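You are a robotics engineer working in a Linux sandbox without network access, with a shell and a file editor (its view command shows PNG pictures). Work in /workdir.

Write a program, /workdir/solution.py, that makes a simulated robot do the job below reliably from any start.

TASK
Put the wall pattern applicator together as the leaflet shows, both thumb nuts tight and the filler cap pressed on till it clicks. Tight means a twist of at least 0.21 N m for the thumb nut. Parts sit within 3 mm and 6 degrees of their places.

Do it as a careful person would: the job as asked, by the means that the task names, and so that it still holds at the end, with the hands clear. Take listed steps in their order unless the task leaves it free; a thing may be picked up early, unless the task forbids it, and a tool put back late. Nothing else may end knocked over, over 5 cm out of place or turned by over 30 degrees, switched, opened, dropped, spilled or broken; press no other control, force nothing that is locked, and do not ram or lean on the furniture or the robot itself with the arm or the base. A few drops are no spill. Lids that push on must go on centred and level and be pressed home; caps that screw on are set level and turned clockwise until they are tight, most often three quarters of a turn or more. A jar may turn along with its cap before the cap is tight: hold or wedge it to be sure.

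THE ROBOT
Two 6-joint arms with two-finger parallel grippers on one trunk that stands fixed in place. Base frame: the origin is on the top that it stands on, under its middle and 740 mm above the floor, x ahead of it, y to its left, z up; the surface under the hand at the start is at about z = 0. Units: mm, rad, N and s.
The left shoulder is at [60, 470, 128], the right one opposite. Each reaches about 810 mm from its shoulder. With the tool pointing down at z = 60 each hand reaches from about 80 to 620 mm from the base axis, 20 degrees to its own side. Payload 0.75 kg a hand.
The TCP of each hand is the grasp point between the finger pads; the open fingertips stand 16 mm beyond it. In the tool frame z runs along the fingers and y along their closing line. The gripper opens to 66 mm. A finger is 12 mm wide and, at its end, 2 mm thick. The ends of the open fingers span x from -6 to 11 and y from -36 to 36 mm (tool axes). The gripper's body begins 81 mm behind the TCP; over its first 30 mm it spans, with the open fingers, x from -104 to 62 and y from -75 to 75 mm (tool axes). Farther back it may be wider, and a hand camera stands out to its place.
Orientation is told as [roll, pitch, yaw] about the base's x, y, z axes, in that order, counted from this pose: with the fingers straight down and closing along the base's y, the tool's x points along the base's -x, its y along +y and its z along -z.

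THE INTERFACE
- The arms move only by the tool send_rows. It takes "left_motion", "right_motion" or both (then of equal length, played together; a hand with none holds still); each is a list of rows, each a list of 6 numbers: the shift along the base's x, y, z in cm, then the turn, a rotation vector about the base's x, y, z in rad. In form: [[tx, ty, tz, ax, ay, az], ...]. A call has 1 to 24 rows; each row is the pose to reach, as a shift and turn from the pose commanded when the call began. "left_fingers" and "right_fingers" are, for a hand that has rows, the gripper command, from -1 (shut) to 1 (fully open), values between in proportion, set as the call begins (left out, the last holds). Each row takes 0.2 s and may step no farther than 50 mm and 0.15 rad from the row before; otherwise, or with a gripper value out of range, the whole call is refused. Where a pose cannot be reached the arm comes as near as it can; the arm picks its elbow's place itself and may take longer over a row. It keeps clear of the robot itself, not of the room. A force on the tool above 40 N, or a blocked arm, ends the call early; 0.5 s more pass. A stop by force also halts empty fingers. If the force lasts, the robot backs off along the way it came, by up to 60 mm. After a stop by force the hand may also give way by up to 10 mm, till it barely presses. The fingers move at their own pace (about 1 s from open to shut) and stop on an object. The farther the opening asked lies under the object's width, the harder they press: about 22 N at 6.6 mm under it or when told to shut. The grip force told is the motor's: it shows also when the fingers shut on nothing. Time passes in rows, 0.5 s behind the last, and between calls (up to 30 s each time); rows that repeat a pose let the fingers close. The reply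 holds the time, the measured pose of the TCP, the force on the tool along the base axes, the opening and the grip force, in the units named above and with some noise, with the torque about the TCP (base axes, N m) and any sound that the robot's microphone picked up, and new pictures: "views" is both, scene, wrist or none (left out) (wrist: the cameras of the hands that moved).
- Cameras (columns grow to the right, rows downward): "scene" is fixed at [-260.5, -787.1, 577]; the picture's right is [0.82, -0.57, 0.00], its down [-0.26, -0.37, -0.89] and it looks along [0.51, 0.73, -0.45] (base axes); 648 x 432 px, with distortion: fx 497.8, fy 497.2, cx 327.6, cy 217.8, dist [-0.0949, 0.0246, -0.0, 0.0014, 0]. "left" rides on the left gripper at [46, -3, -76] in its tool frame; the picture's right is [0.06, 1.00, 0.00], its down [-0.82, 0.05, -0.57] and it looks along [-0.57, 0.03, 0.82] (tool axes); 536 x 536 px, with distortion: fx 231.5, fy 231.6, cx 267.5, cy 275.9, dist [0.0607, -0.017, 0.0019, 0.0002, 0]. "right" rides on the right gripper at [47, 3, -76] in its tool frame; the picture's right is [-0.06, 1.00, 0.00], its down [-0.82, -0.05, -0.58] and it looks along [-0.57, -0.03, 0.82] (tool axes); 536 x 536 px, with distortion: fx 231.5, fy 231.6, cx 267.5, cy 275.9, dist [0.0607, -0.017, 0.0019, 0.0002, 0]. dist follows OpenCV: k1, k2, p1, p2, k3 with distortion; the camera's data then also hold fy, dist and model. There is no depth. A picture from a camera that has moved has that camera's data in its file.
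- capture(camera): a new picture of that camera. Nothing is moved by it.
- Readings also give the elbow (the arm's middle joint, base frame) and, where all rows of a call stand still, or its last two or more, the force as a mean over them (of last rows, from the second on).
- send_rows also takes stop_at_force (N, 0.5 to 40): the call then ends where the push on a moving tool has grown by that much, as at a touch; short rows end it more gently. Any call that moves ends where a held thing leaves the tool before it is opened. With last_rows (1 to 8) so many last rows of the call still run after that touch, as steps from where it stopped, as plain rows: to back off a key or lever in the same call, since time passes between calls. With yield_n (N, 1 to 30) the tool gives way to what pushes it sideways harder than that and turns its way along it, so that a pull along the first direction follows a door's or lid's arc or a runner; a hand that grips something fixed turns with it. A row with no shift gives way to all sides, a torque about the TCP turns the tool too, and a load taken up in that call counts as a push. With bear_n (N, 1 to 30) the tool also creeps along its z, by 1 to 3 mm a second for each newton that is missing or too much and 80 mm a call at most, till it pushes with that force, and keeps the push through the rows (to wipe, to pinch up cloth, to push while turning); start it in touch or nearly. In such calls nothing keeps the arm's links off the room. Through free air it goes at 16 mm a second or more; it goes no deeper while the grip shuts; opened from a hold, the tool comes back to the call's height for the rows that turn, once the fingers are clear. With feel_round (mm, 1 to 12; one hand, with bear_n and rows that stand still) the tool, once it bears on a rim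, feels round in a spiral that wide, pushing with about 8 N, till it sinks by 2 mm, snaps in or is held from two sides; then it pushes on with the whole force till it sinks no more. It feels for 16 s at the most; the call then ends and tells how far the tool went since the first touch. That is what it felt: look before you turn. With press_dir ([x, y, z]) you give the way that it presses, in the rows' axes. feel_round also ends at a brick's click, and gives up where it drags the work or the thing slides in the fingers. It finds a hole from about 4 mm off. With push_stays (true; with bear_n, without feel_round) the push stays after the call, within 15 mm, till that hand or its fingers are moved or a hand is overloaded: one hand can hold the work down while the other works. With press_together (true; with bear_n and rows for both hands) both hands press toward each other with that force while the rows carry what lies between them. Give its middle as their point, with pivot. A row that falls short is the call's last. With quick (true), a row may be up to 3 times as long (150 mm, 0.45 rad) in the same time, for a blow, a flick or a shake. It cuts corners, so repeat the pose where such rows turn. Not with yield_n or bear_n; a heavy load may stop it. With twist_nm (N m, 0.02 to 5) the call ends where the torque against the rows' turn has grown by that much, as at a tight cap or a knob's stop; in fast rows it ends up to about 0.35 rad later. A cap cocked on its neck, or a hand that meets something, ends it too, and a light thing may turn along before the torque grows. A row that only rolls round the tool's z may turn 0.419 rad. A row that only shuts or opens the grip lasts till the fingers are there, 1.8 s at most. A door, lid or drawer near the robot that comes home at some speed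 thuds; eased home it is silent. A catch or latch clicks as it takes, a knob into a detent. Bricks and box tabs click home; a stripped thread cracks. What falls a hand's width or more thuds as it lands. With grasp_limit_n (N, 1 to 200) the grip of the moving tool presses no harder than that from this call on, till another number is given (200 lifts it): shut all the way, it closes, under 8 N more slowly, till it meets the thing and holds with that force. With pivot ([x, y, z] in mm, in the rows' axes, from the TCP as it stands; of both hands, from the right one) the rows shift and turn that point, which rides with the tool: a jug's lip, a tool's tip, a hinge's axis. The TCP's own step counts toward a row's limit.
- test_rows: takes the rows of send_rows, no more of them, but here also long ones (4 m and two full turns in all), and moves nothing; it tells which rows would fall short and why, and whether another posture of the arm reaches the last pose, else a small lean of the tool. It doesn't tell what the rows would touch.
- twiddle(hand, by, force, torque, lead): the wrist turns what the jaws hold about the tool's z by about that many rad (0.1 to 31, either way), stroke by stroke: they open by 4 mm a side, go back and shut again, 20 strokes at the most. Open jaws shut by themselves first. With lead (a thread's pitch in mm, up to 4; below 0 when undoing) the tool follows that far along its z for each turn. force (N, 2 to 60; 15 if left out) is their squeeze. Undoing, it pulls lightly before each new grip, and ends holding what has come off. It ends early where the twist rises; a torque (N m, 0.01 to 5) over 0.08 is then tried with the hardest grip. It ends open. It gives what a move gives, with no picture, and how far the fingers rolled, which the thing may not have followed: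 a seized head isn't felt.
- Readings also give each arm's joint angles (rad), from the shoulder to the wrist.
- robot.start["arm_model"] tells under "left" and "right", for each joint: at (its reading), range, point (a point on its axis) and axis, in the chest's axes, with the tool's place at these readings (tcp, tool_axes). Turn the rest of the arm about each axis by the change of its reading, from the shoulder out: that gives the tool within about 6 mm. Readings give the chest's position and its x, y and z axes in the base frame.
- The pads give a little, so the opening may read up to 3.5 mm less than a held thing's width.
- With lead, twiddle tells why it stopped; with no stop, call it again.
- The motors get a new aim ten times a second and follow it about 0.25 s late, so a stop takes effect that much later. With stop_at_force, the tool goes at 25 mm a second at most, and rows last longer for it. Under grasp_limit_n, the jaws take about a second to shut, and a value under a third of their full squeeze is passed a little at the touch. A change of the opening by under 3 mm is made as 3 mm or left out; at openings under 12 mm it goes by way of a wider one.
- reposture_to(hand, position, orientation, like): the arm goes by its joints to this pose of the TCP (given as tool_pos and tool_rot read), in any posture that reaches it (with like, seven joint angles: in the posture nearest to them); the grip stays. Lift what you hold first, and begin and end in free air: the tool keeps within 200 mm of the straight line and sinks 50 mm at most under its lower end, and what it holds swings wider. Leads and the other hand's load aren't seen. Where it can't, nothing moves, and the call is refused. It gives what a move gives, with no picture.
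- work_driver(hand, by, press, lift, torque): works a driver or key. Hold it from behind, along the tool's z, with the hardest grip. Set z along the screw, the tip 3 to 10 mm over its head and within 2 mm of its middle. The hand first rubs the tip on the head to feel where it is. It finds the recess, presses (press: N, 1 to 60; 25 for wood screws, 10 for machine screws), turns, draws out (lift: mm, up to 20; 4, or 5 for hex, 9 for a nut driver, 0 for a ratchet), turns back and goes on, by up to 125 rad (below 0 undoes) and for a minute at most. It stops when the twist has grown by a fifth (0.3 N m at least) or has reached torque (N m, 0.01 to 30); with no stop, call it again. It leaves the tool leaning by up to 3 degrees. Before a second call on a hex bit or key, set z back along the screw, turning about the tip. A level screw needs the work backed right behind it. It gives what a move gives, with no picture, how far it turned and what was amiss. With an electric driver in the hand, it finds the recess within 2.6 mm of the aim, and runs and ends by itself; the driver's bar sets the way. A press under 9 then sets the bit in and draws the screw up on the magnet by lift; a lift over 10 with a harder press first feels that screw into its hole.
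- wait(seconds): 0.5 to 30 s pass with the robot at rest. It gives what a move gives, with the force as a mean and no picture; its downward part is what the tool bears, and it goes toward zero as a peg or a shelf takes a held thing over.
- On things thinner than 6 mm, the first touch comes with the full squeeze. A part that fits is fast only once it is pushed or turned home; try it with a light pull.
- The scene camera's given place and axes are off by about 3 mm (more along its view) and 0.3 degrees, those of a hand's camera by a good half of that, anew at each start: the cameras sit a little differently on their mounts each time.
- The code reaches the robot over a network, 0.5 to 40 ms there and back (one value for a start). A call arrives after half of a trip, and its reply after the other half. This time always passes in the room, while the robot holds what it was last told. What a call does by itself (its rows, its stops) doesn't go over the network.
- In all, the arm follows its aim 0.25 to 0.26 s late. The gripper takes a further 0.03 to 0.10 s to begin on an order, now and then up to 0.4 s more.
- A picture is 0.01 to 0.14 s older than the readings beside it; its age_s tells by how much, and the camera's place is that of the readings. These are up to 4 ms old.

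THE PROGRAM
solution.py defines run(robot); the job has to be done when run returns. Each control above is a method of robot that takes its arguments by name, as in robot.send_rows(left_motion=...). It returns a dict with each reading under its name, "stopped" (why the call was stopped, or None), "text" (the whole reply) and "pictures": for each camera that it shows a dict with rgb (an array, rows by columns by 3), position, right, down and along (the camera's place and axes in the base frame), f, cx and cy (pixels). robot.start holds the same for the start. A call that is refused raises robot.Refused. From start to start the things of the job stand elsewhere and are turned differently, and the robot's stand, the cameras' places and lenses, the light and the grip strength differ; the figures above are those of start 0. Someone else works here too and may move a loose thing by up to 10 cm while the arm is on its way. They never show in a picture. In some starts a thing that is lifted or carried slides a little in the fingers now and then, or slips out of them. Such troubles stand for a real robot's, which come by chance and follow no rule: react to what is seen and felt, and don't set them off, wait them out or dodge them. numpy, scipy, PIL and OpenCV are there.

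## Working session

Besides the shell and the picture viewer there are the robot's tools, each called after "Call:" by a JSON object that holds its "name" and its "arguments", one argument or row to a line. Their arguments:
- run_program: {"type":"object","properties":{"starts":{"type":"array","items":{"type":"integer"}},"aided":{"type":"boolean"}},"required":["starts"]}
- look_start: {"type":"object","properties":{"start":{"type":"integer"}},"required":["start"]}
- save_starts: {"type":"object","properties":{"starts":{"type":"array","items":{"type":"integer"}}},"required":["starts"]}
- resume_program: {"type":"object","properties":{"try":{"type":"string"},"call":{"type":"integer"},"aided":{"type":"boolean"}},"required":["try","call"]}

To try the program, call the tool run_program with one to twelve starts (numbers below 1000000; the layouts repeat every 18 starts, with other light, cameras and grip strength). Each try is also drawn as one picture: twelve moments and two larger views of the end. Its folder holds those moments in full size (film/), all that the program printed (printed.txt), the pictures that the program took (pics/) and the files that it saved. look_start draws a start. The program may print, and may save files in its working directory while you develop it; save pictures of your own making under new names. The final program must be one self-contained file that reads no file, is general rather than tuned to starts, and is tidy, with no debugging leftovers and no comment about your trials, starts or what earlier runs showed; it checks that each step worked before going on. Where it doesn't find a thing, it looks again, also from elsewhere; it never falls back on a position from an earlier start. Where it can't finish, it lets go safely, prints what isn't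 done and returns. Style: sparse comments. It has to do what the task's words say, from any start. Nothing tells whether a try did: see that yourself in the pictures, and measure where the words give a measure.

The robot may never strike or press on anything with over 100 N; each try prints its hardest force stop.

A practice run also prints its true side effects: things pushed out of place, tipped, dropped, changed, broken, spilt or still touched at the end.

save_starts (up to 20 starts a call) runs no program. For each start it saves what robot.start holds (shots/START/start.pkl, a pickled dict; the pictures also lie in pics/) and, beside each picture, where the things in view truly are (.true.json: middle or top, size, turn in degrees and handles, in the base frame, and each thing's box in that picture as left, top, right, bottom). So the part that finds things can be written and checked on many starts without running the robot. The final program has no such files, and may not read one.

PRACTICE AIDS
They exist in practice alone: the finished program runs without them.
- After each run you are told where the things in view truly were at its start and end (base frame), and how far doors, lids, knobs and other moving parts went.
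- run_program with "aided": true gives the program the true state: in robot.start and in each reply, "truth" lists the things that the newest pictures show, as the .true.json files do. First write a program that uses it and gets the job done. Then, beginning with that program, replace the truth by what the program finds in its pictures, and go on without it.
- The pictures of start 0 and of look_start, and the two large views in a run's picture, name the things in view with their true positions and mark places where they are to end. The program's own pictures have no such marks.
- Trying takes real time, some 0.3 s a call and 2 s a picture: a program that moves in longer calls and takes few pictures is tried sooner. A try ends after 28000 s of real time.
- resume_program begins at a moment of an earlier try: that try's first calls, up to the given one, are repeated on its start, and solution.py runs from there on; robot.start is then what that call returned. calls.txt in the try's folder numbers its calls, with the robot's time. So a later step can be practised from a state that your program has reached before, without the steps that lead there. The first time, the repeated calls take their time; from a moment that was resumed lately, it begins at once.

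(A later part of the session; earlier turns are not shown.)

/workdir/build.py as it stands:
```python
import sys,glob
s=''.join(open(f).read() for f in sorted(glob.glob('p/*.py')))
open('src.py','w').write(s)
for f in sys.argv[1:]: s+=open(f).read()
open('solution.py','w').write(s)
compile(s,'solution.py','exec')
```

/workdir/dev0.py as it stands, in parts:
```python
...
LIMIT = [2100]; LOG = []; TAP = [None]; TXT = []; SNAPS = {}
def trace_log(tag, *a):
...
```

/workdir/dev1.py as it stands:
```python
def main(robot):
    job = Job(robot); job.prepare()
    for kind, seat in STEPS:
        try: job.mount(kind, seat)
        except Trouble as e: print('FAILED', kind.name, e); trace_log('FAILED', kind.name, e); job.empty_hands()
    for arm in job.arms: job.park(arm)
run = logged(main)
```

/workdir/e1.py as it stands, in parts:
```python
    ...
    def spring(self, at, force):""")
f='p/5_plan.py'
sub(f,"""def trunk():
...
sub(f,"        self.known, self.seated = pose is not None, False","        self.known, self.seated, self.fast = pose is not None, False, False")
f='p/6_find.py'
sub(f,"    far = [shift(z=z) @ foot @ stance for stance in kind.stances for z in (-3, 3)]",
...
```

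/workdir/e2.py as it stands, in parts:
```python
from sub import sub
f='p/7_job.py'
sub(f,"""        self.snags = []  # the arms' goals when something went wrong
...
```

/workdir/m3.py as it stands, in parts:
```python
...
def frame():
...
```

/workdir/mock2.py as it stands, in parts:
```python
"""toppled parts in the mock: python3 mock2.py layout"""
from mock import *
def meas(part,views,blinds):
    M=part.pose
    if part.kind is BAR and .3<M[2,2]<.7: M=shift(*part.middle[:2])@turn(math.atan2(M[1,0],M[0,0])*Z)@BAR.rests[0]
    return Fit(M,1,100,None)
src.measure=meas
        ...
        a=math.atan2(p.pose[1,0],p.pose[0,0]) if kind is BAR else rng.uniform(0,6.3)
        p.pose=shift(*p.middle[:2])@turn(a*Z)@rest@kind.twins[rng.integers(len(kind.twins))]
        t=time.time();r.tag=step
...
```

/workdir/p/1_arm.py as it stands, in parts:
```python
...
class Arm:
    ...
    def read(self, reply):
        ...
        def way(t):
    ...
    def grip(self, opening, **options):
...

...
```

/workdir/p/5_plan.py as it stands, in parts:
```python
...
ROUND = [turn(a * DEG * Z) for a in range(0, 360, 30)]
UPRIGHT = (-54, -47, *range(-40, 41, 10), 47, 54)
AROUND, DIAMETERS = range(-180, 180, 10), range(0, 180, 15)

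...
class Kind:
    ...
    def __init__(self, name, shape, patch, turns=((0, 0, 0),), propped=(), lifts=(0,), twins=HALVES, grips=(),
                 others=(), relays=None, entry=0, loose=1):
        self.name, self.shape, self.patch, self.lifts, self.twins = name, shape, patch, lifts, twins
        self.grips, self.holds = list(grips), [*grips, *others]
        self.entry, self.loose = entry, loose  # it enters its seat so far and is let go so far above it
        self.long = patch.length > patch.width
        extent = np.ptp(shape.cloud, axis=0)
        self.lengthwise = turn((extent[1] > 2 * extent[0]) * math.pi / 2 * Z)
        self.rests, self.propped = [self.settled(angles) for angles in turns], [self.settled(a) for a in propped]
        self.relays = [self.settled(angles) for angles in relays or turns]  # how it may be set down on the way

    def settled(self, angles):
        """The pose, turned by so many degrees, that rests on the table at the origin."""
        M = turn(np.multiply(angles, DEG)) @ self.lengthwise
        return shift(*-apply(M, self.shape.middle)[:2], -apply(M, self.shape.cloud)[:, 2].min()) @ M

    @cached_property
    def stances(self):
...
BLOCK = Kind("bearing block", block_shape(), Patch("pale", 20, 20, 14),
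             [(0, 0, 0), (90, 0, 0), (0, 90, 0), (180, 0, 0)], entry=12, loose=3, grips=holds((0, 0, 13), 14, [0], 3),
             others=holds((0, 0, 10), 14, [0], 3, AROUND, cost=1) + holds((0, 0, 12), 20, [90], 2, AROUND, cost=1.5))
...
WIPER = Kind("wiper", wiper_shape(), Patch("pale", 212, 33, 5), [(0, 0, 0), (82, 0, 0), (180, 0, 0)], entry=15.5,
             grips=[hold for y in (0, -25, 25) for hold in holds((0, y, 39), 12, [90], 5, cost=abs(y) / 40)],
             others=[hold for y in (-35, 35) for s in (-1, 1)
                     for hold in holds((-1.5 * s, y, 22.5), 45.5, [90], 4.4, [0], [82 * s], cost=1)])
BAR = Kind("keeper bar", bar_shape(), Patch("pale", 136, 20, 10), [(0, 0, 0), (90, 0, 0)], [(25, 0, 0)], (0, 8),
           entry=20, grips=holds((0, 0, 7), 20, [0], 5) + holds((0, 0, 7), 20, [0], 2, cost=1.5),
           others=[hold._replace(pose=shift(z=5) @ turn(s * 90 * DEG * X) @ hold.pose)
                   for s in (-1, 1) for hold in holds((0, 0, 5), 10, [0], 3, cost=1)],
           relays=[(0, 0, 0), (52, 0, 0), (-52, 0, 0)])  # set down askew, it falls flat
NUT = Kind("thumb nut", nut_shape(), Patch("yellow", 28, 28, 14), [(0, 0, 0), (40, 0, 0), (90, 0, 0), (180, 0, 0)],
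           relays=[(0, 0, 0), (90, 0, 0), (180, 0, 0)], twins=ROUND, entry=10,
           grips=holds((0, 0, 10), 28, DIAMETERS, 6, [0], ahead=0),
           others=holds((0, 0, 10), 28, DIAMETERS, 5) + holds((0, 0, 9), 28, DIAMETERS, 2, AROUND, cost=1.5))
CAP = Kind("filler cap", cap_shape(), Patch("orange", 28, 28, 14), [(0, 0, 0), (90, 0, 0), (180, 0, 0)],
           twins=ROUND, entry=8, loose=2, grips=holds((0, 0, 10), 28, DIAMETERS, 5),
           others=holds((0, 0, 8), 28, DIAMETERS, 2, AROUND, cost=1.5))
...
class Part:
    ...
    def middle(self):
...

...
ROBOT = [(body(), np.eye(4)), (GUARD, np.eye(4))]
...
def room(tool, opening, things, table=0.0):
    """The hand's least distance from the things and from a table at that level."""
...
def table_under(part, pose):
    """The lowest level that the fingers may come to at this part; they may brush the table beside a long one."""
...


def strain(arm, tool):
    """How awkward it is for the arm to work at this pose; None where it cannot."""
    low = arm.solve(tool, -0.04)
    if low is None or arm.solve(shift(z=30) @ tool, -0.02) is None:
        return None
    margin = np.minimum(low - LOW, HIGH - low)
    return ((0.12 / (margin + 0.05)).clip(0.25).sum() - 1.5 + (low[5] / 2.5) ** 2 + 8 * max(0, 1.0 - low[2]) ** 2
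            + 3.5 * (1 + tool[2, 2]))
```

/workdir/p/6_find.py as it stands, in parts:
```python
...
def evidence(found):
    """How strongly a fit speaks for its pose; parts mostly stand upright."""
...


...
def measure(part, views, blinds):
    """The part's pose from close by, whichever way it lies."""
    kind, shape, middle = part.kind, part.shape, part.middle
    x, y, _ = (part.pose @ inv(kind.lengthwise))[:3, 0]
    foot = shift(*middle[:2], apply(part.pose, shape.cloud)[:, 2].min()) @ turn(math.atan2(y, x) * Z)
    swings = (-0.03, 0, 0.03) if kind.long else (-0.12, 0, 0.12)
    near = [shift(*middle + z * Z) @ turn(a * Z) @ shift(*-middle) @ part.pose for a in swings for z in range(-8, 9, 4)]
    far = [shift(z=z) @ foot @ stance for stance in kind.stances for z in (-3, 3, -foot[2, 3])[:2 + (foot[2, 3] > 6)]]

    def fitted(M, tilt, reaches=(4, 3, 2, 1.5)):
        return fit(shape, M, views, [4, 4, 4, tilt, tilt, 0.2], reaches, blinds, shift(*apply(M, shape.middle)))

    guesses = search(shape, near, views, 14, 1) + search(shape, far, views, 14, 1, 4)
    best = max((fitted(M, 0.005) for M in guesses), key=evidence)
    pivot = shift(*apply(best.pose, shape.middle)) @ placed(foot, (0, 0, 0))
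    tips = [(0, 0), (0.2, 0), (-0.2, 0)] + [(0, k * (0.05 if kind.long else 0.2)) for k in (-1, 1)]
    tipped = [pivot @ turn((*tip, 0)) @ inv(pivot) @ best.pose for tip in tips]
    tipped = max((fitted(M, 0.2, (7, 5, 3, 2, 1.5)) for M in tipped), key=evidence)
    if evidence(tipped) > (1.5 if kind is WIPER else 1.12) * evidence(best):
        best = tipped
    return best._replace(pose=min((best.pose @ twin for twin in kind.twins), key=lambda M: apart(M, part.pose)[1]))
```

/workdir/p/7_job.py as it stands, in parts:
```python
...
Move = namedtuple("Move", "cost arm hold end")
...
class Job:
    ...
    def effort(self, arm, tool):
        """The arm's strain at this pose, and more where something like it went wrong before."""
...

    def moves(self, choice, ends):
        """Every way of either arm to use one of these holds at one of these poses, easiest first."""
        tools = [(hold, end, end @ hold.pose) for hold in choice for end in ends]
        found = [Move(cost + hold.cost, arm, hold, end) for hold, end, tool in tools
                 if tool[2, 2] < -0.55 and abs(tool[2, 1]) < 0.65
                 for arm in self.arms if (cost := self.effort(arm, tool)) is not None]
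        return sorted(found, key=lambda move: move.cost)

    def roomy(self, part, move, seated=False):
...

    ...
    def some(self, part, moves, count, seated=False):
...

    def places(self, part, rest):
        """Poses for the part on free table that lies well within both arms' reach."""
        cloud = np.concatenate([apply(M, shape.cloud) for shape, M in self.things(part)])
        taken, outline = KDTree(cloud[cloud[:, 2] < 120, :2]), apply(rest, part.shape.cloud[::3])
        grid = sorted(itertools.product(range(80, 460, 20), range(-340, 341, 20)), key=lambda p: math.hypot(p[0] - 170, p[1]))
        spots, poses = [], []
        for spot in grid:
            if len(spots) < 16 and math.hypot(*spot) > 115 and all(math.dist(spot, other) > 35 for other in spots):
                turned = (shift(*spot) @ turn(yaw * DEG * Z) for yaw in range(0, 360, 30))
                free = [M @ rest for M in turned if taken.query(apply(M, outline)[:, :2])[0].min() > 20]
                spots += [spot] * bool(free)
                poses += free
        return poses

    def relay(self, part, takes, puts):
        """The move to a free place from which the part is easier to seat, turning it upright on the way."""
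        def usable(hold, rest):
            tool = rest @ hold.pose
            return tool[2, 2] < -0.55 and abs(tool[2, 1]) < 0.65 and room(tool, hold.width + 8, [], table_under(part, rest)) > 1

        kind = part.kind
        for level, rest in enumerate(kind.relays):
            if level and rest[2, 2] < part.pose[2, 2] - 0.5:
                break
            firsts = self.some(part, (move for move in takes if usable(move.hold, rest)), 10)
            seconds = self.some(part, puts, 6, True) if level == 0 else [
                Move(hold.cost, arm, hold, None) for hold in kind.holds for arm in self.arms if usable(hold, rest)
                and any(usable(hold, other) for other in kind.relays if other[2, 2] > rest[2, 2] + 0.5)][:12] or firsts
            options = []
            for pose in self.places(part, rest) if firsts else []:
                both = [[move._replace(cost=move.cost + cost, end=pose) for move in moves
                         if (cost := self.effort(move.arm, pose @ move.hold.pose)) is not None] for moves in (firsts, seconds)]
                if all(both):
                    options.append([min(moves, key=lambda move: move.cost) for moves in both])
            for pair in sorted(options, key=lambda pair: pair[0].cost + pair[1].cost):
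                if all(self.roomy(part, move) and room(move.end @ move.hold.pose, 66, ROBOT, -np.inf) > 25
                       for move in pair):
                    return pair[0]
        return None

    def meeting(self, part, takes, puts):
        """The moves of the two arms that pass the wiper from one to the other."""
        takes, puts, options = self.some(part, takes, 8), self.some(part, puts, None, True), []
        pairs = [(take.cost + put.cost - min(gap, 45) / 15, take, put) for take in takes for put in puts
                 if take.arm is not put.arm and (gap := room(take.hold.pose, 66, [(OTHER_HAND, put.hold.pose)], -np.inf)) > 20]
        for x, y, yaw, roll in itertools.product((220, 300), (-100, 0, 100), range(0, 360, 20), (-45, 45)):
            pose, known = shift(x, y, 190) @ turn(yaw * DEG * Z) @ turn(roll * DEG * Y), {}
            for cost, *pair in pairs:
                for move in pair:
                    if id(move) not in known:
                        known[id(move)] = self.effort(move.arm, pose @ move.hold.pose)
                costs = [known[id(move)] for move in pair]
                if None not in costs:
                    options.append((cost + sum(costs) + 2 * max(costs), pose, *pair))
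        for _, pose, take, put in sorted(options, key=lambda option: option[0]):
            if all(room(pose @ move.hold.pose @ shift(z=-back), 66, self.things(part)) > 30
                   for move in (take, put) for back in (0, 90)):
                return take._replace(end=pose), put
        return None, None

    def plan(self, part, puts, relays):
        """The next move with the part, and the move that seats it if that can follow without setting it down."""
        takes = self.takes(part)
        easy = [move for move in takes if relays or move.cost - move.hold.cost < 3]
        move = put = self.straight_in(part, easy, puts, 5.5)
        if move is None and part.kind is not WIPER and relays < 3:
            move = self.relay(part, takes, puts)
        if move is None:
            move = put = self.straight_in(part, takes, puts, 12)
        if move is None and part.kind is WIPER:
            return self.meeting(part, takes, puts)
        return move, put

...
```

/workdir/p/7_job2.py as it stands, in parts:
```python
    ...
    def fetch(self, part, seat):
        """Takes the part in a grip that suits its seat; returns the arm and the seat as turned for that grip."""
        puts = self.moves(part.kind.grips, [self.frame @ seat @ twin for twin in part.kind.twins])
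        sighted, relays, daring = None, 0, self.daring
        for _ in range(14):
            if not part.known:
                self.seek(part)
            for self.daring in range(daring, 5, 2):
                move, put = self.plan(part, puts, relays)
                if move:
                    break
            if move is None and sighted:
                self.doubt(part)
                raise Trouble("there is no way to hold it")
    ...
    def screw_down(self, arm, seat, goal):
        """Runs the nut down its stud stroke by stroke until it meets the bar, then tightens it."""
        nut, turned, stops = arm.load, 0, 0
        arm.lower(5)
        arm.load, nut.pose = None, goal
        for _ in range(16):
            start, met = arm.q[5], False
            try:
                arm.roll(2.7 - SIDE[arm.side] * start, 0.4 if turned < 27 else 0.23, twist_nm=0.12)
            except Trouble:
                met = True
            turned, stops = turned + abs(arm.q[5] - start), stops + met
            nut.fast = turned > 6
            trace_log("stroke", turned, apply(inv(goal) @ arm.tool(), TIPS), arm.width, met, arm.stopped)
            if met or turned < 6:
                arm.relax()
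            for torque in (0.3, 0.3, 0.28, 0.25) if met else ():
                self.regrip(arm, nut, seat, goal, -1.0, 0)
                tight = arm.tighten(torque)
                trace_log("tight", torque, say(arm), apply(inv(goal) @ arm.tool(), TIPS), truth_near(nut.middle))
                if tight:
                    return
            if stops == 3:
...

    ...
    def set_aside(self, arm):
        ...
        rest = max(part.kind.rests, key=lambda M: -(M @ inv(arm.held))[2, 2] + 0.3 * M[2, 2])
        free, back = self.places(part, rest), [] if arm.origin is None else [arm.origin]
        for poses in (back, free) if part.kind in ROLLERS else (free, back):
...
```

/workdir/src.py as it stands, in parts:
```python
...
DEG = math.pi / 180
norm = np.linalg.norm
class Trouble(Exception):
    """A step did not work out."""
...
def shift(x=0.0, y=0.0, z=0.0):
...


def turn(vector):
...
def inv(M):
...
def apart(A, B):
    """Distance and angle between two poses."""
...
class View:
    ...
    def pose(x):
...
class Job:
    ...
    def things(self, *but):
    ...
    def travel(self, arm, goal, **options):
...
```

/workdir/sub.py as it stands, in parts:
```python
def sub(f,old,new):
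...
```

```bash
cd /workdir && python3 - <<'E'
from sub import sub
P='p/5_plan.py';K='p/7_job.py'
sub(P,'''others=(), relays=None, entry=0''','''others=(), askew=0, entry=0''')
sub(P,'''        self.relays = [self.settled(angles) for angles in relays or turns]  # how it may be set down on the way
''','''        tips = [(0, 0, 0)] + [s * askew * DEG * axis for axis in (X, Y) for s in (-1, 1) if askew]
        self.landings = [(rest, self.grounded(turn(tip) @ rest))  # set down askew, it falls into its rest
                         for rest, angles in zip(self.rests, turns) if sum(angles) % 90 == 0 for tip in tips]
''')
sub(P,'''    def settled(self, angles):
        """The pose, turned by so many degrees, that rests on the table at the origin."""
        M = turn(np.multiply(angles, DEG)) @ self.lengthwise
        return shift(''','''    def settled(self, angles):
        return self.grounded(turn(np.multiply(angles, DEG)) @ self.lengthwise)

    def grounded(self, M):
        """The pose with that orientation that touches the table at the origin."""
        return shift(''')
sub(P,''',
           relays=[(0, 0, 0), (52, 0, 0), (-52, 0, 0)])  # set down askew, it falls flat''',''')''')
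sub(P,'''           entry=20, grips''','''           askew=52, entry=20, grips''')
sub(P,'''           relays=[(0, 0, 0), (90, 0, 0), (180, 0, 0)], twins=ROUND, entry=10,
           grips''','''           askew=20, twins=ROUND, entry=10, grips''')
sub(P,'''           twins=ROUND, entry=8''','''           askew=20, twins=ROUND, entry=8''')
sub(P,'''(180, 0, 0)], entry=12, loose=3, grips''','''(180, 0, 0)], askew=20, entry=12, loose=3,
             grips''')
sub(P,'''AROUND, DIAMETERS = range(-180, 180, 10), range(0, 180, 15)''','''AROUND, DIAMETERS = [side + tilt for side in (-90, 0, 90, 180) for tilt in UPRIGHT], range(0, 180, 15)''')
s=open(K).read();a=s.index('    def relay');b=s.index('    def meeting')
s=s[:a]+'''    def relay(self, part, takes, puts):
        """The move to a free place from which the part is easier to seat, turning it upright on the way."""
        def usable(hold, M):
            tool = M @ hold.pose
            return workable(tool) and room(tool, hold.width + 8, [], table_under(part, M)) > 1

        for rest, landing in part.kind.landings:
            level = rest[2, 2]
            if level < part.pose[2, 2] - 0.5:
                break
            firsts = self.some(part, (move for move in takes if usable(move.hold, landing)), 10)
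            if not firsts:
                continue
            seconds = self.some(part, puts, 6, True) if level > 0.5 else [
                Move(hold.cost, arm, hold, rest) for hold in part.kind.holds if usable(hold, rest)
                and any(usable(hold, M) for other, M in part.kind.landings if other[2, 2] > level + 0.5)
                for arm in self.arms][:12]
            options = []
            for place in self.places(part, rest):
                both = [[move._replace(cost=move.cost + cost, end=place @ M) for move in moves
                         if (cost := self.effort(move.arm, place @ M @ move.hold.pose)) is not None]
                        for moves, M in ((firsts, landing), (seconds, rest))]
                if all(both):
                    options.append([min(moves, key=lambda move: move.cost) for moves in both])
            for pair in sorted(options, key=lambda pair: pair[0].cost + pair[1].cost):
                if all(self.roomy(part, move) and room(move.end @ move.hold.pose, 66, ROBOT, -np.inf) > 25
                       for move in pair):
                    return pair[0]
        return None

'''+s[b:]
open(K,'w').write(s)
sub(K,'''"""Poses for the part on free table that lies well within both arms' reach."""''','''"""Places and turns for the part, lying so, on free table well within both arms' reach."""''')
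sub(K,'''        spots, poses = [], []
''','''        spots, found = [], []
''')
sub(K,'''free = [M @ rest for M in turned if''','''free = [M for M in turned if''')
sub(K,'''                poses += free
        return poses''','''                found += free
        return found''')
sub(K,'''for hold, end, tool in tools
                 if tool[2, 2] < -0.55 and abs(tool[2, 1]) < 0.65
''','''for hold, end, tool in tools if workable(tool)
''')
sub(K,'relays < 3','relays < 5')
sub('p/7_job2.py','free, back = self.places(part, rest), []','free, back = [M @ rest for M in self.places(part, rest)], []')
sub('p/7_job2.py','for _ in range(14):\n            if not part.known','for _ in range(16):\n            if not part.known')
sub(P,'''def strain(arm''','''def workable(tool):
    return tool[2, 2] < -0.55 and abs(tool[2, 1]) < 0.65


def strain(arm''')
sub('p/6_find.py','''    if evidence(tipped) > (1.5 if kind is WIPER else 1.12) * evidence(best):
        best = tipped
    return best._replace(pose=min((best.pose @ twin for twin in kind.twins), key=lambda M: apart(M, part.pose)[1]))
''','''    return tipped if evidence(tipped) > (1.5 if kind is WIPER else 1.12) * evidence(best) else best
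''')
sub('mock2.py','''    if part.kind is BAR and .3<M[2,2]<.7: M=shift(*part.middle[:2])@turn(math.atan2(M[1,0],M[0,0])*Z)@BAR.rests[0]
''','''    for rest,L in part.kind.landings:
        if norm(L[2,:3]-M[2,:3])<1e-3: M=M@inv(L)@rest;break
''')
sub('mock2.py','@rest@kind.twins[rng.integers(len(kind.twins))]','@rest')
E
python3 build.py dev0.py dev1.py; sed -n '/^BLOCK = /,/^STAND/p' p/5_plan.py;  time (seq 100 117 | OMP_NUM_THREADS=1 timeout 570 xargs -P2 -n1 python3 mock2.py 2>&1 | tail -30 | cut -c1-250)
```

```text
BLOCK = Kind("bearing block", block_shape(), Patch("pale", 20, 20, 14),
             [(0, 0, 0), (90, 0, 0), (0, 90, 0), (180, 0, 0)], askew=20, entry=12, loose=3,
             grips=holds((0, 0, 13), 14, [0], 3),
             others=holds((0, 0, 10), 14, [0], 3, AROUND, cost=1) + holds((0, 0, 12), 20, [90], 2, AROUND, cost=1.5))
SPONGE, PATTERN, SCOOP = ROLLERS = [roller("sponge roller", "yellow", 25.15, 73.8),
                                    roller("pattern roller", "red", 25.15, 74.4),
                                    roller("scoop roller", "blue", 25.6, 73.6)]
WIPER = Kind("wiper", wiper_shape(), Patch("pale", 212, 33, 5), [(0, 0, 0), (82, 0, 0), (180, 0, 0)], entry=15.5,
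             grips=[hold for y in (0, -25, 25) for hold in holds((0, y, 39), 12, [90], 5, cost=abs(y) / 40)],
             others=[hold for y in (-35, 35) for s in (-1, 1)
                     for hold in holds((-1.5 * s, y, 22.5), 45.5, [90], 4.4, [0], [82 * s], cost=1)])
BAR = Kind("keeper bar", bar_shape(), Patch("pale", 136, 20, 10), [(0, 0, 0), (90, 0, 0)], [(25, 0, 0)], (0, 8),
           askew=52, entry=20, grips=holds((0, 0, 7), 20, [0], 5) + holds((0, 0, 7), 20, [0], 2, cost=1.5),
           others=[hold._replace(pose=shift(z=5) @ turn(s * 90 * DEG * X) @ hold.pose)
                   for s in (-1, 1) for hold in holds((0, 0, 5), 10, [0], 3, cost=1)])
NUT = Kind("thumb nut", nut_shape(), Patch("yellow", 28, 28, 14), [(0, 0, 0), (40, 0, 0), (90, 0, 0), (180, 0, 0)],
           askew=20, twins=ROUND, entry=10, grips=holds((0, 0, 10), 28, DIAMETERS, 6, [0], ahead=0),
           others=holds((0, 0, 10), 28, DIAMETERS, 5) + holds((0, 0, 9), 28, DIAMETERS, 2, AROUND, cost=1.5))
CAP = Kind("filler cap", cap_shape(), Patch("orange", 28, 28, 14), [(0, 0, 0), (90, 0, 0), (180, 0, 0)],
           askew=20, twins=ROUND, entry=8, loose=2, grips=holds((0, 0, 10), 28, DIAMETERS, 5),
           others=holds((0, 0, 8), 28, DIAMETERS, 2, AROUND, cost=1.5))
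STAND, FULL_STAND = (Kind("wiper stand", stand_shape(full), Patch("wood", 236, 28, 14)) for full in (False, True))
100 ock1:llLL ock2:rrLL ock3:llrrrLL bar1:rrrLL nut1:rrLL nut2:rrLL nut3:rrrrllLL cap1:RR cap2:rrrRR
101 ock1:rrrLL ock2:llLL ock3:rrrllLL bar1:rrrLL nut1:rrLL nut2:rrrLL nut3:rrrrLL cap1:RR cap2:rrRR
103 ock1:llLL ock2:llLL ock3:llrllLL bar1:rrrLL nut1:rrLL nut2:rrLL nut3:rrllLL cap1:RR cap2:rrRR
102 ock1:rrlL ock2:llllLL ock3:llrrLL bar1:rrrLL nut1:rrLL nut2:rrLL nut3:rrllLL cap1:RR cap2:rrrrRR
104 ock1:rrllLL ock2:rrLL ock3:llllLL bar1:rrrLL nut1:rrLL nut2:rrrrLL nut3:rrllLL cap1:RR cap2:rrRR
105 ock1:llLL ock2:llrLL ock3:rrllLL bar1:rrrLL nut1:llLL nut2:llLL nut3:rrrrrLL cap1:RR cap2:rrrRR
106 ock1:llLL ock2:llllLL ock3:llrrrLL bar1:rrrLL nut1:rrLL nut2:rrLL nut3:rrrrLL cap1:SEEK cap2:llrrLL
107 ock1:llrrLL ock2:llrrLL ock3:llllrLL bar1:rrrLL nut1:rrLL nut2:rrLLL nut3:rrrrrLL cap1:RR cap2:rrRR
108 ock1:rrrLL ock2:rrLL ock3:rrrllLL bar1:rrrLL nut1:rrLL nut2:rrLLL nut3:rrrrLL cap1:rrRR cap2:rrRR
109 ock1:rrLL ock2:rrlL ock3:llllLL bar1:rrrLL nut1:rrLL nut2:rrrLL nut3:rrlllLL cap1:RR cap2:rrRR
110 ock1:llLL ock2:rrrrLL ock3:llllLL bar1:rrrLL nut1:rrLL nut2:rrLL nut3:rrllLL cap1:RR cap2:rrRR
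111 ock1:rrLL ock2:rrlL ock3:rrrrrLL bar1:rrrLL nut1:rrLL nut2:rrLL nut3:rrrrLL cap1:rrLL cap2:rrrrrrRR(17s)
112 ock1:rrrLL ock2:rrLLL ock3:llllLL bar1:rrrLL nut1:rrLL nut2:rrLL nut3:rrrrLL cap1:RR cap2:rrrrrR
113 ock1:rrLL ock2:rrLL ock3:rrrrLL bar1:rrrLL nut1:rrLL nut2:rrrrLL nut3:rrllLL cap1:rrRR cap2:rrRR
115 ock1:llLL ock2:llLL ock3:llrrLL bar1:rrrLL nut1:rrLL nut2:rrLL nut3:rrllrrLL cap1:LL cap2:rrRR
114 ock1:rrlL ock2:rrrrLL ock3:rrrrLL bar1:lllLL nut1:rrLL nut2:rrlL nut3:rrlrrrLL cap1:rrRR cap2:llllrRR(16s)
116 ock1:rrLL ock2:rrLL ock3:rrrrLL bar1:rrrLL nut1:rrLL nut2:rrrLL nut3:rrrrLL cap1:RR cap2:rrRR
117 ock1:lllLL ock2:rrLRR ock3:lllllLL bar1:rrrRR nut1:rrLL nut2:rrllLL nut3:rrllLL cap1:RR cap2:rrlL
real	5m8.987s
user	9m55.540s
sys	0m1.056s
```

```bash
cd /workdir && cat > dev2.py <<'E'

# test harness: lets go of some parts in the air, so that the recovery gets practised
LIMIT[0] = 3000
DROPS = {}
_insert = Job.insert
def insert(job, arm, seat):
    step = max(SNAPS)
    if not DROPS:
        rng = DROPS['rng'] = np.random.default_rng(int(abs(job.frame[0, 3]) * 1000))
        DROPS['steps'] = set(rng.choice([0, 2, 4, 10, 11, 12, 13, 14], 4, replace=False).tolist()) if rng.random() < SHARE else set()
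        trace_log('DROPS', DROPS['steps'])
    if step in DROPS['steps']:
        DROPS['steps'].remove(step); rng = DROPS['rng']; part = arm.load
        P = job.places(part, part.kind.rests[0])
        for _ in range(300):
            a = rng.uniform(0, 6.3); M = shift(z=rng.uniform(30, 70)) @ P[rng.integers(len(P))] @ turn(rng.uniform(0.7, 1.2) * (X * rng.choice([-1, 1]) if part.kind is BAR else np.array([math.cos(a), math.sin(a), 0])))
            T = M @ inv(arm.held); s = strain(arm, T)
            if s is not None and s < 4 and room(T, 66, job.things(part)) > 8:
                job.travel(arm, T); trace_log('DROP', part.kind.name, M[:3, 3]); arm.grip(60)
                arm.load, part.known = None, False; raise Trouble('dropped for the test')
    return _insert(job, arm, seat)
Job.insert = insert
SHARE = 0.5
E
python3 build.py dev0.py dev1.py dev2.py
```

```text
(no output)
```

Call:
{"name": "run_program", "arguments": {
  "starts": [234,235,236,237,238,239,240,241,242,243],
  "aided": true
}}

```text
start 234: the program ran to its end; ended at 1631 s after 829 calls; force stops 0; side effects: none; picture: runs/029_start234/film.png
truly, at the start (base frame, mm): bearing block middle [219.0, -264.0, 13.0], turned 48.0 degrees; bearing block middle [549.0, -219.0, 13.0], turned -92.0 degrees; bearing block middle [115.0, -191.0, 13.0], turned -117.0 degrees; bearing block middle [62.0, -175.0, 13.0], turned -22.0 degrees; bearing block middle [322.0, -322.0, 13.0], turned -143.0 degrees; bearing block middle [384.0, -97.0, 13.0], turned -116.0 degrees; pattern roller middle [351.0, 375.0, 40.0], turned -90.0 degrees; sponge roller middle [441.0, 375.0, 40.0], turned -90.0 degrees; scoop roller middle [261.0, 375.0, 40.0], turned -90.0 degrees; keeper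 bar middle [436.0, -403.0, 5.0], turned 70.0 degrees; keeper bar middle [299.0, -157.0, 5.0], turned -165.0 degrees; paint wiper middle [461.0, -210.0, 28.0], turned -90.0 degrees; thumb nut middle [610.0, -180.0, 8.0], turned 58.0 degrees; thumb nut middle [135.0, 62.0, 8.0], turned 88.0 degrees; filler cap middle [584.0, -39.0, 8.0], turned -50.0 degrees; applicator frame middle [387.0, 80.0, 48.0], turned -90.0 degrees
truly, at the end (base frame, mm): pattern roller middle [263.0, 81.0, 61.0], turned -90.0 degrees; sponge roller middle [314.0, 80.0, 61.0], turned -90.0 degrees; scoop roller middle [367.0, 81.0, 61.0], turned -90.0 degrees; keeper bar middle [315.0, -28.0, 75.0], turned 90.0 degrees; keeper bar middle [314.0, 187.0, 75.0], turned -90.0 degrees; paint wiper middle [400.0, 81.0, 63.0], turned -90.0 degrees; thumb nut middle [288.0, -27.0, 88.0], turned 50.0 degrees; thumb nut middle [289.0, 187.0, 88.0], turned 70.0 degrees; filler cap middle [434.0, 30.0, 64.0], turned 3.0 degrees; concealed hinge middle [282.0, -587.0, 26.0], turned -90.0 degrees; concealed hinge middle [282.0, -493.0, 26.0], turned -90.0 degrees; hinge damper middle [400.0, -540.0, 11.0], turned -90.0 degrees; hinge damper middle [400.0, -600.0, 11.0], turned -90.0 degrees; arm cover middle [465.0, -540.0, 7.0], turned -90.0 degrees; arm cover middle [465.0, -600.0, 7.0], turned -90.0 degrees; spice cupboard door middle [400.0, -860.0, 18.0], turned -90.0 degrees

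start 235: the program ran to its end; ended at 2085 s after 1102 calls; force stops 0; side effects: none; picture: runs/029_start235/film.png
truly, at the start (base frame, mm): bearing block middle [313.0, -227.0, 13.0], turned -23.0 degrees; bearing block middle [357.0, -192.0, 13.0], turned -46.0 degrees; bearing block middle [397.0, -317.0, 13.0], turned 131.0 degrees; bearing block middle [161.0, -12.0, 13.0], turned -98.0 degrees; bearing block middle [196.0, -126.0, 13.0], turned -136.0 degrees; bearing block middle [414.0, -453.0, 13.0], turned -17.0 degrees; pattern roller middle [351.0, 325.0, 40.0], turned -90.0 degrees; sponge roller middle [441.0, 325.0, 40.0], turned -90.0 degrees; scoop roller middle [261.0, 325.0, 40.0], turned -90.0 degrees; keeper bar middle [136.0, -228.0, 5.0], turned 97.0 degrees; keeper bar middle [205.0, -403.0, 5.0], turned -110.0 degrees; paint wiper middle [563.0, -281.0, 5.0], turned -135.0 degrees; thumb nut middle [181.0, -322.0, 8.0], turned -124.0 degrees; thumb nut middle [519.0, -135.0, 8.0], turned 17.0 degrees; filler cap middle [151.0, -76.0, 8.0], turned -43.0 degrees; applicator frame middle [387.0, 30.0, 48.0], turned -90.0 degrees
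truly, at the end (base frame, mm): bearing block middle [66.0, 9.0, 10.0], turned -43.0 degrees; bearing block middle [367.0, 136.0, 57.0], turned -90.0 degrees; bearing block middle [315.0, 136.0, 57.0], turned -90.0 degrees; bearing block middle [414.0, -453.0, 13.0], turned -17.0 degrees; pattern roller middle [263.0, 30.0, 60.0], turned -90.0 degrees; sponge roller middle [315.0, 29.0, 61.0], turned -90.0 degrees; scoop roller middle [367.0, 29.0, 61.0], turned 90.0 degrees; keeper bar middle [315.0, 137.0, 76.0], turned 91.0 degrees; keeper bar middle [315.0, -78.0, 76.0], turned -89.0 degrees; paint wiper middle [401.0, 29.0, 63.0], turned -90.0 degrees; thumb nut middle [289.0, -78.0, 87.0], turned -138.0 degrees; thumb nut middle [289.0, 136.0, 87.0], turned -79.0 degrees; filler cap middle [435.0, -21.0, 64.0], turned -103.0 degrees; concealed hinge middle [282.0, -543.0, 26.0], turned -90.0 degrees; concealed hinge middle [282.0, -637.0, 26.0], turned -90.0 degrees; hinge damper middle [400.0, -590.0, 11.0], turned -90.0 degrees
FAILED bearing block the arm fell short
FAILED bearing block the arm fell short

start 236: the program ran to its end; ended at 1270 s after 650 calls; force stops 0; side effects: none; picture: runs/029_start236/film.png
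truly, at the start (base frame, mm): bearing block middle [410.0, -193.0, 13.0], turned -118.0 degrees; bearing block middle [159.0, 9.0, 13.0], turned 16.0 degrees; bearing block middle [127.0, -95.0, 13.0], turned 21.0 degrees; bearing block middle [147.0, -199.0, 13.0], turned -17.0 degrees; bearing block middle [207.0, -182.0, 13.0], turned -113.0 degrees; bearing block middle [294.0, -358.0, 13.0], turned 128.0 degrees; pattern roller middle [350.0, 275.0, 40.0], turned -90.0 degrees; sponge roller middle [440.0, 275.0, 40.0], turned -90.0 degrees; scoop roller middle [260.0, 275.0, 40.0], turned -90.0 degrees; keeper bar middle [177.0, -285.0, 5.0], turned 95.0 degrees; keeper bar middle [384.0, -491.0, 5.0], turned 80.0 degrees; paint wiper middle [461.0, -310.0, 28.0], turned -90.0 degrees; thumb nut middle [374.0, -306.0, 8.0], turned 30.0 degrees; thumb nut middle [400.0, -249.0, 8.0], turned 137.0 degrees; filler cap middle [520.0, -392.0, 8.0], turned 30.0 degrees; concealed hinge middle [283.0, -593.0, 26.0], turned -90.0 degrees
truly, at the end (base frame, mm): bearing block middle [367.0, -127.0, 57.0], turned -90.0 degrees; bearing block middle [315.0, 87.0, 57.0], turned 90.0 degrees; bearing block middle [263.0, 87.0, 57.0], turned 90.0 degrees; pattern roller middle [263.0, -20.0, 61.0], turned -90.0 degrees; sponge roller middle [314.0, -21.0, 61.0], turned -90.0 degrees; scoop roller middle [367.0, -20.0, 61.0], turned -90.0 degrees; keeper bar middle [314.0, 87.0, 75.0], turned -90.0 degrees; keeper bar middle [314.0, -127.0, 75.0], turned 90.0 degrees; paint wiper middle [400.0, -19.0, 63.0], turned -90.0 degrees; thumb nut middle [288.0, -127.0, 88.0], turned -21.0 degrees; thumb nut middle [289.0, 87.0, 88.0], turned 150.0 degrees; filler cap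 middle [435.0, -70.0, 64.0], turned 67.0 degrees; concealed hinge middle [283.0, -593.0, 26.0], turned -90.0 degrees; concealed hinge middle [283.0, -687.0, 26.0], turned -90.0 degrees; hinge damper middle [400.0, -640.0, 11.0], turned -90.0 degrees; hinge damper middle [400.0, -700.0, 11.0], turned -90.0 degrees

start 237: the program ran to its end; ended at 1645 s after 849 calls; force stops 0; side effects: none; picture: runs/029_start237/film.png
truly, at the start (base frame, mm): bearing block middle [357.0, -98.0, 13.0], turned 49.0 degrees; bearing block middle [136.0, -375.0, 13.0], turned -124.0 degrees; bearing block middle [361.0, -305.0, 13.0], turned 160.0 degrees; bearing block middle [23.0, -191.0, 13.0], turned 79.0 degrees; bearing block middle [151.0, -208.0, 13.0], turned -150.0 degrees; bearing block middle [329.0, -153.0, 13.0], turned 160.0 degrees; pattern roller middle [301.0, 375.0, 40.0], turned -90.0 degrees; sponge roller middle [391.0, 375.0, 40.0], turned -90.0 degrees; scoop roller middle [211.0, 375.0, 40.0], turned -90.0 degrees; keeper bar middle [253.0, -294.0, 13.0], turned -86.0 degrees; keeper bar middle [261.0, -142.0, 5.0], turned -154.0 degrees; paint wiper middle [519.0, -100.0, 5.0], turned -86.0 degrees; thumb nut middle [341.0, -210.0, 8.0], turned 22.0 degrees; thumb nut middle [29.0, -107.0, 8.0], turned -104.0 degrees; filler cap middle [100.0, -321.0, 8.0], turned -66.0 degrees; applicator frame middle [337.0, 80.0, 48.0], turned -90.0 degrees
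truly, at the end (base frame, mm): bearing block middle [264.0, -28.0, 57.0], turned -90.0 degrees; bearing block middle [213.0, 187.0, 57.0], turned -90.0 degrees; pattern roller middle [213.0, 81.0, 61.0], turned -90.0 degrees; sponge roller middle [265.0, 81.0, 61.0], turned -90.0 degrees; scoop roller middle [317.0, 80.0, 61.0], turned -90.0 degrees; keeper bar middle [265.0, -26.0, 75.0], turned -90.0 degrees; keeper bar middle [265.0, 186.0, 75.0], turned -90.0 degrees; paint wiper middle [350.0, 81.0, 63.0], turned -90.0 degrees; thumb nut middle [239.0, -27.0, 88.0], turned 39.0 degrees; thumb nut middle [239.0, 187.0, 88.0], turned -136.0 degrees; filler cap middle [385.0, 29.0, 64.0], turned 165.0 degrees; concealed hinge middle [232.0, -587.0, 26.0], turned -90.0 degrees; concealed hinge middle [232.0, -493.0, 26.0], turned -90.0 degrees; hinge damper middle [350.0, -540.0, 11.0], turned -90.0 degrees; hinge damper middle [350.0, -600.0, 11.0], turned -90.0 degrees; arm cover middle [415.0, -540.0, 7.0], turned -90.0 degrees

start 238: the program ran to its end; ended at 2487 s after 1242 calls; force stops 0; side effects: none; picture: runs/029_start238/film.png
truly, at the start (base frame, mm): bearing block middle [289.0, -99.0, 13.0], turned 119.0 degrees; bearing block middle [361.0, -121.0, 13.0], turned -175.0 degrees; bearing block middle [162.0, 13.0, 13.0], turned -80.0 degrees; bearing block middle [216.0, -251.0, 13.0], turned 21.0 degrees; bearing block middle [117.0, 16.0, 13.0], turned 84.0 degrees; bearing block middle [88.0, -214.0, 13.0], turned -49.0 degrees; pattern roller middle [351.0, 375.0, 40.0], turned -90.0 degrees; sponge roller middle [441.0, 375.0, 40.0], turned -90.0 degrees; scoop roller middle [261.0, 375.0, 40.0], turned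 -90.0 degrees; keeper bar middle [364.0, -269.0, 13.0], turned -70.0 degrees; keeper bar middle [268.0, -387.0, 5.0], turned -75.0 degrees; paint wiper middle [461.0, -210.0, 28.0], turned -90.0 degrees; thumb nut middle [189.0, -125.0, 8.0], turned 104.0 degrees; thumb nut middle [524.0, -278.0, 8.0], turned 178.0 degrees; filler cap middle [624.0, -49.0, 8.0], turned -54.0 degrees; applicator frame middle [387.0, 80.0, 48.0], turned -90.0 degrees
truly, at the end (base frame, mm): bearing block middle [263.0, 187.0, 57.0], turned -90.0 degrees; bearing block middle [366.0, -27.0, 57.0], turned 90.0 degrees; bearing block middle [366.0, 187.0, 57.0], turned -90.0 degrees; bearing block middle [314.0, -27.0, 57.0], turned 90.0 degrees; bearing block middle [315.0, 187.0, 57.0], turned 90.0 degrees; pattern roller middle [263.0, 81.0, 61.0], turned -90.0 degrees; sponge roller middle [314.0, 81.0, 61.0], turned -90.0 degrees; scoop roller middle [366.0, 80.0, 61.0], turned -90.0 degrees; keeper bar middle [315.0, 187.0, 75.0], turned 90.0 degrees; keeper bar middle [314.0, -27.0, 75.0], turned -91.0 degrees; paint wiper middle [400.0, 80.0, 63.0], turned -90.0 degrees; thumb nut middle [288.0, 187.0, 88.0], turned -154.0 degrees; thumb nut middle [289.0, -27.0, 88.0], turned 0.0 degrees; filler cap middle [435.0, 30.0, 64.0], turned -41.0 degrees; concealed hinge middle [282.0, -587.0, 26.0], turned -90.0 degrees; concealed hinge middle [282.0, -493.0, 26.0], turned -90.0 degrees
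FAILED thumb nut the nut does not get tight

start 239: the program ran to its end; ended at 1359 s after 697 calls; force stops 0; side effects: none; picture: runs/029_start239/film.png
truly, at the start (base frame, mm): bearing block middle [291.0, -213.0, 13.0], turned 69.0 degrees; bearing block middle [409.0, -108.0, 13.0], turned -55.0 degrees; bearing block middle [99.0, 36.0, 13.0], turned -20.0 degrees; bearing block middle [520.0, -79.0, 13.0], turned 94.0 degrees; bearing block middle [416.0, -231.0, 13.0], turned -9.0 degrees; pattern roller middle [351.0, 375.0, 40.0], turned -90.0 degrees; sponge roller middle [441.0, 375.0, 40.0], turned -90.0 degrees; scoop roller middle [261.0, 375.0, 40.0], turned -90.0 degrees; keeper bar middle [102.0, -193.0, 5.0], turned 160.0 degrees; keeper bar middle [347.0, -337.0, 9.0], turned 9.0 degrees; paint wiper middle [461.0, -210.0, 28.0], turned -90.0 degrees; thumb nut middle [349.0, -95.0, 8.0], turned -47.0 degrees; thumb nut middle [193.0, -308.0, 8.0], turned -124.0 degrees; filler cap middle [270.0, -107.0, 8.0], turned 139.0 degrees; applicator frame middle [387.0, 80.0, 48.0], turned -90.0 degrees; applicator leaflet middle [634.0, 270.0, 133.0], turned -90.0 degrees
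truly, at the end (base frame, mm): bearing block middle [264.0, -27.0, 57.0], turned 90.0 degrees; bearing block middle [368.0, 188.0, 57.0], turned 90.0 degrees; bearing block middle [315.0, 187.0, 57.0], turned 90.0 degrees; pattern roller middle [264.0, 80.0, 61.0], turned -90.0 degrees; sponge roller middle [315.0, 81.0, 61.0], turned -90.0 degrees; scoop roller middle [368.0, 80.0, 61.0], turned -90.0 degrees; keeper bar middle [315.0, 188.0, 75.0], turned -89.0 degrees; keeper bar middle [316.0, -27.0, 75.0], turned -90.0 degrees; paint wiper middle [401.0, 81.0, 63.0], turned 90.0 degrees; thumb nut middle [290.0, 188.0, 88.0], turned 5.0 degrees; thumb nut middle [290.0, -26.0, 88.0], turned 162.0 degrees; filler cap middle [270.0, -107.0, 8.0], turned 139.0 degrees; applicator frame middle [388.0, 81.0, 48.0], turned -90.0 degrees; concealed hinge middle [282.0, -587.0, 26.0], turned -90.0 degrees; concealed hinge middle [282.0, -493.0, 26.0], turned -90.0 degrees; hinge damper middle [400.0, -540.0, 11.0], turned -90.0 degrees
FAILED filler cap there is no room for the hand

start 240: the program ran to its end; ended at 3002 s after 1319 calls; force stops 0; side effects: pr wiper is still touched; pr wiper does not stay where it was left; picture: runs/029_start240/film.png
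truly, at the start (base frame, mm): bearing block middle [184.0, -252.0, 13.0], turned 96.0 degrees; bearing block middle [231.0, -229.0, 13.0], turned 175.0 degrees; bearing block middle [143.0, -278.0, 13.0], turned 14.0 degrees; bearing block middle [323.0, -238.0, 13.0], turned -48.0 degrees; bearing block middle [223.0, -271.0, 13.0], turned 42.0 degrees; bearing block middle [475.0, -139.0, 13.0], turned 113.0 degrees; pattern roller middle [300.0, 325.0, 40.0], turned -90.0 degrees; sponge roller middle [390.0, 325.0, 40.0], turned -90.0 degrees; scoop roller middle [210.0, 325.0, 40.0], turned -90.0 degrees; keeper bar middle [94.0, 124.0, 5.0], turned 133.0 degrees; keeper bar middle [72.0, -205.0, 5.0], turned 72.0 degrees; paint wiper middle [578.0, -166.0, 5.0], turned 103.0 degrees; thumb nut middle [332.0, -172.0, 8.0], turned -57.0 degrees; thumb nut middle [365.0, -440.0, 8.0], turned 163.0 degrees; filler cap middle [111.0, -9.0, 8.0], turned 16.0 degrees; applicator frame middle [337.0, 30.0, 48.0], turned -90.0 degrees
truly, at the end (base frame, mm): bearing block middle [265.0, -77.0, 57.0], turned -90.0 degrees; bearing block middle [213.0, 137.0, 57.0], turned 90.0 degrees; bearing block middle [143.0, -278.0, 13.0], turned 14.0 degrees; bearing block middle [317.0, -77.0, 57.0], turned -90.0 degrees; bearing block middle [213.0, -77.0, 57.0], turned -90.0 degrees; bearing block middle [265.0, 137.0, 57.0], turned -90.0 degrees; pattern roller middle [213.0, 31.0, 61.0], turned -90.0 degrees; sponge roller middle [265.0, 29.0, 61.0], turned -90.0 degrees; scoop roller middle [318.0, 29.0, 61.0], turned -91.0 degrees; keeper bar middle [94.0, 124.0, 5.0], turned 133.0 degrees; keeper bar middle [72.0, -205.0, 5.0], turned 72.0 degrees; paint wiper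 middle [350.0, 30.0, 95.0], turned 90.0 degrees; thumb nut middle [332.0, -172.0, 8.0], turned -57.0 degrees; thumb nut middle [365.0, -440.0, 8.0], turned 163.0 degrees; filler cap middle [111.0, -9.0, 8.0], turned 16.0 degrees; applicator frame middle [337.0, 30.0, 48.0], turned -90.0 degrees
FAILED bearing block the arm fell short

start 241: the program ran to its end; ended at 2524 s after 1221 calls; force stops 0; side effects: none; picture: runs/029_start241/film.png
truly, at the start (base frame, mm): bearing block middle [253.0, -86.0, 13.0], turned 177.0 degrees; bearing block middle [115.0, 42.0, 13.0], turned -134.0 degrees; bearing block middle [132.0, 176.0, 13.0], turned 97.0 degrees; bearing block middle [459.0, -34.0, 13.0], turned -96.0 degrees; bearing block middle [115.0, -5.0, 13.0], turned -57.0 degrees; bearing block middle [57.0, 150.0, 13.0], turned -20.0 degrees; pattern roller middle [300.0, 425.0, 40.0], turned -90.0 degrees; sponge roller middle [390.0, 425.0, 40.0], turned -90.0 degrees; scoop roller middle [210.0, 425.0, 40.0], turned -90.0 degrees; keeper bar middle [80.0, -85.0, 5.0], turned -103.0 degrees; keeper bar middle [105.0, -215.0, 5.0], turned 173.0 degrees; paint wiper middle [360.0, -207.0, 5.0], turned -88.0 degrees; thumb nut middle [608.0, -14.0, 8.0], turned 52.0 degrees; thumb nut middle [262.0, -234.0, 8.0], turned 12.0 degrees; filler cap middle [236.0, -145.0, 8.0], turned -99.0 degrees; applicator frame middle [337.0, 130.0, 48.0], turned -90.0 degrees
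truly, at the end (base frame, mm): bearing block middle [316.0, 23.0, 57.0], turned 90.0 degrees; bearing block middle [141.0, -73.0, 10.0], turned -154.0 degrees; bearing block middle [317.0, 237.0, 57.0], turned 90.0 degrees; bearing block middle [265.0, 22.0, 57.0], turned -90.0 degrees; bearing block middle [265.0, 237.0, 57.0], turned 90.0 degrees; pattern roller middle [213.0, 131.0, 61.0], turned -90.0 degrees; sponge roller middle [264.0, 131.0, 61.0], turned -90.0 degrees; scoop roller middle [316.0, 130.0, 61.0], turned -90.0 degrees; keeper bar middle [266.0, 236.0, 75.0], turned -90.0 degrees; keeper bar middle [264.0, 22.0, 76.0], turned 90.0 degrees; paint wiper middle [352.0, 131.0, 63.0], turned -90.0 degrees; thumb nut middle [239.0, 237.0, 88.0], turned 56.0 degrees; thumb nut middle [239.0, 23.0, 87.0], turned -77.0 degrees; filler cap middle [385.0, 80.0, 64.0], turned -19.0 degrees; concealed hinge middle [233.0, -537.0, 26.0], turned -90.0 degrees; concealed hinge middle [233.0, -443.0, 26.0], turned -90.0 degrees
FAILED bearing block it is not where it was

start 242: the program ran to its end; ended at 2312 s after 1117 calls; force stops 0; side effects: none; picture: runs/029_start242/film.png
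truly, at the start (base frame, mm): bearing block middle [397.0, -333.0, 13.0], turned 156.0 degrees; bearing block middle [357.0, -106.0, 13.0], turned -115.0 degrees; bearing block middle [290.0, -168.0, 13.0], turned 59.0 degrees; bearing block middle [65.0, -243.0, 13.0], turned 143.0 degrees; bearing block middle [294.0, -350.0, 13.0], turned 91.0 degrees; bearing block middle [336.0, -384.0, 13.0], turned -109.0 degrees; pattern roller middle [351.0, 375.0, 40.0], turned -90.0 degrees; sponge roller middle [441.0, 375.0, 40.0], turned -90.0 degrees; scoop roller middle [261.0, 375.0, 40.0], turned -90.0 degrees; keeper bar middle [121.0, -90.0, 5.0], turned -79.0 degrees; keeper bar middle [325.0, -254.0, 11.0], turned 72.0 degrees; paint wiper middle [561.0, -281.0, 5.0], turned -111.0 degrees; thumb nut middle [384.0, -173.0, 8.0], turned 37.0 degrees; thumb nut middle [142.0, -160.0, 8.0], turned -98.0 degrees; filler cap middle [202.0, -212.0, 8.0], turned -52.0 degrees; applicator frame middle [387.0, 80.0, 48.0], turned -90.0 degrees
truly, at the end (base frame, mm): pattern roller middle [263.0, 81.0, 61.0], turned -90.0 degrees; sponge roller middle [315.0, 81.0, 61.0], turned -90.0 degrees; scoop roller middle [367.0, 79.0, 61.0], turned -90.0 degrees; keeper bar middle [316.0, 187.0, 75.0], turned -90.0 degrees; keeper bar middle [314.0, -27.0, 75.0], turned 90.0 degrees; paint wiper middle [400.0, 79.0, 63.0], turned -90.0 degrees; thumb nut middle [290.0, 187.0, 88.0], turned 169.0 degrees; thumb nut middle [289.0, -27.0, 88.0], turned -63.0 degrees; filler cap middle [435.0, 30.0, 64.0], turned -69.0 degrees; concealed hinge middle [282.0, -587.0, 26.0], turned -90.0 degrees; concealed hinge middle [282.0, -493.0, 26.0], turned -90.0 degrees; hinge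 damper middle [400.0, -540.0, 11.0], turned -90.0 degrees; hinge damper middle [400.0, -600.0, 11.0], turned -90.0 degrees; arm cover middle [465.0, -540.0, 7.0], turned -90.0 degrees; arm cover middle [465.0, -600.0, 7.0], turned -90.0 degrees; spice cupboard door middle [400.0, -860.0, 18.0], turned -90.0 degrees

start 243: the program ran to its end; ended at 1848 s after 948 calls; force stops 0; side effects: none; picture: runs/029_start243/film.png
truly, at the start (base frame, mm): bearing block middle [83.0, -38.0, 13.0], turned -145.0 degrees; bearing block middle [329.0, -415.0, 13.0], turned 113.0 degrees; bearing block middle [4.0, -313.0, 13.0], turned -132.0 degrees; bearing block middle [202.0, -244.0, 13.0], turned 3.0 degrees; bearing block middle [130.0, -44.0, 13.0], turned 37.0 degrees; bearing block middle [104.0, -86.0, 13.0], turned -11.0 degrees; pattern roller middle [301.0, 225.0, 40.0], turned -90.0 degrees; sponge roller middle [390.0, 225.0, 40.0], turned -90.0 degrees; scoop roller middle [210.0, 225.0, 40.0], turned -90.0 degrees; keeper bar middle [60.0, -261.0, 5.0], turned 77.0 degrees; keeper bar middle [350.0, -511.0, 5.0], turned -6.0 degrees; paint wiper middle [478.0, -314.0, 5.0], turned 98.0 degrees; thumb nut middle [331.0, -259.0, 8.0], turned -84.0 degrees; thumb nut middle [252.0, -409.0, 8.0], turned -74.0 degrees; filler cap middle [279.0, -288.0, 8.0], turned 69.0 degrees; applicator leaflet middle [574.0, 170.0, 133.0], turned -90.0 degrees
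truly, at the end (base frame, mm): bearing block middle [265.0, 37.0, 57.0], turned -90.0 degrees; bearing block middle [316.0, -177.0, 57.0], turned -90.0 degrees; bearing block middle [317.0, 37.0, 57.0], turned -90.0 degrees; bearing block middle [213.0, 37.0, 57.0], turned 90.0 degrees; pattern roller middle [213.0, -70.0, 61.0], turned -90.0 degrees; sponge roller middle [264.0, -70.0, 61.0], turned -90.0 degrees; scoop roller middle [316.0, -70.0, 61.0], turned -90.0 degrees; keeper bar middle [266.0, 37.0, 75.0], turned 89.0 degrees; keeper bar middle [265.0, -176.0, 75.0], turned 90.0 degrees; paint wiper middle [352.0, -69.0, 63.0], turned 90.0 degrees; thumb nut middle [239.0, 37.0, 88.0], turned -63.0 degrees; thumb nut middle [239.0, -177.0, 88.0], turned -59.0 degrees; filler cap middle [385.0, -120.0, 64.0], turned 6.0 degrees; concealed hinge middle [233.0, -643.0, 26.0], turned -90.0 degrees; hinge damper middle [350.0, -690.0, 11.0], turned -90.0 degrees; concealed hinge middle [233.0, -737.0, 26.0], turned -90.0 degrees
```

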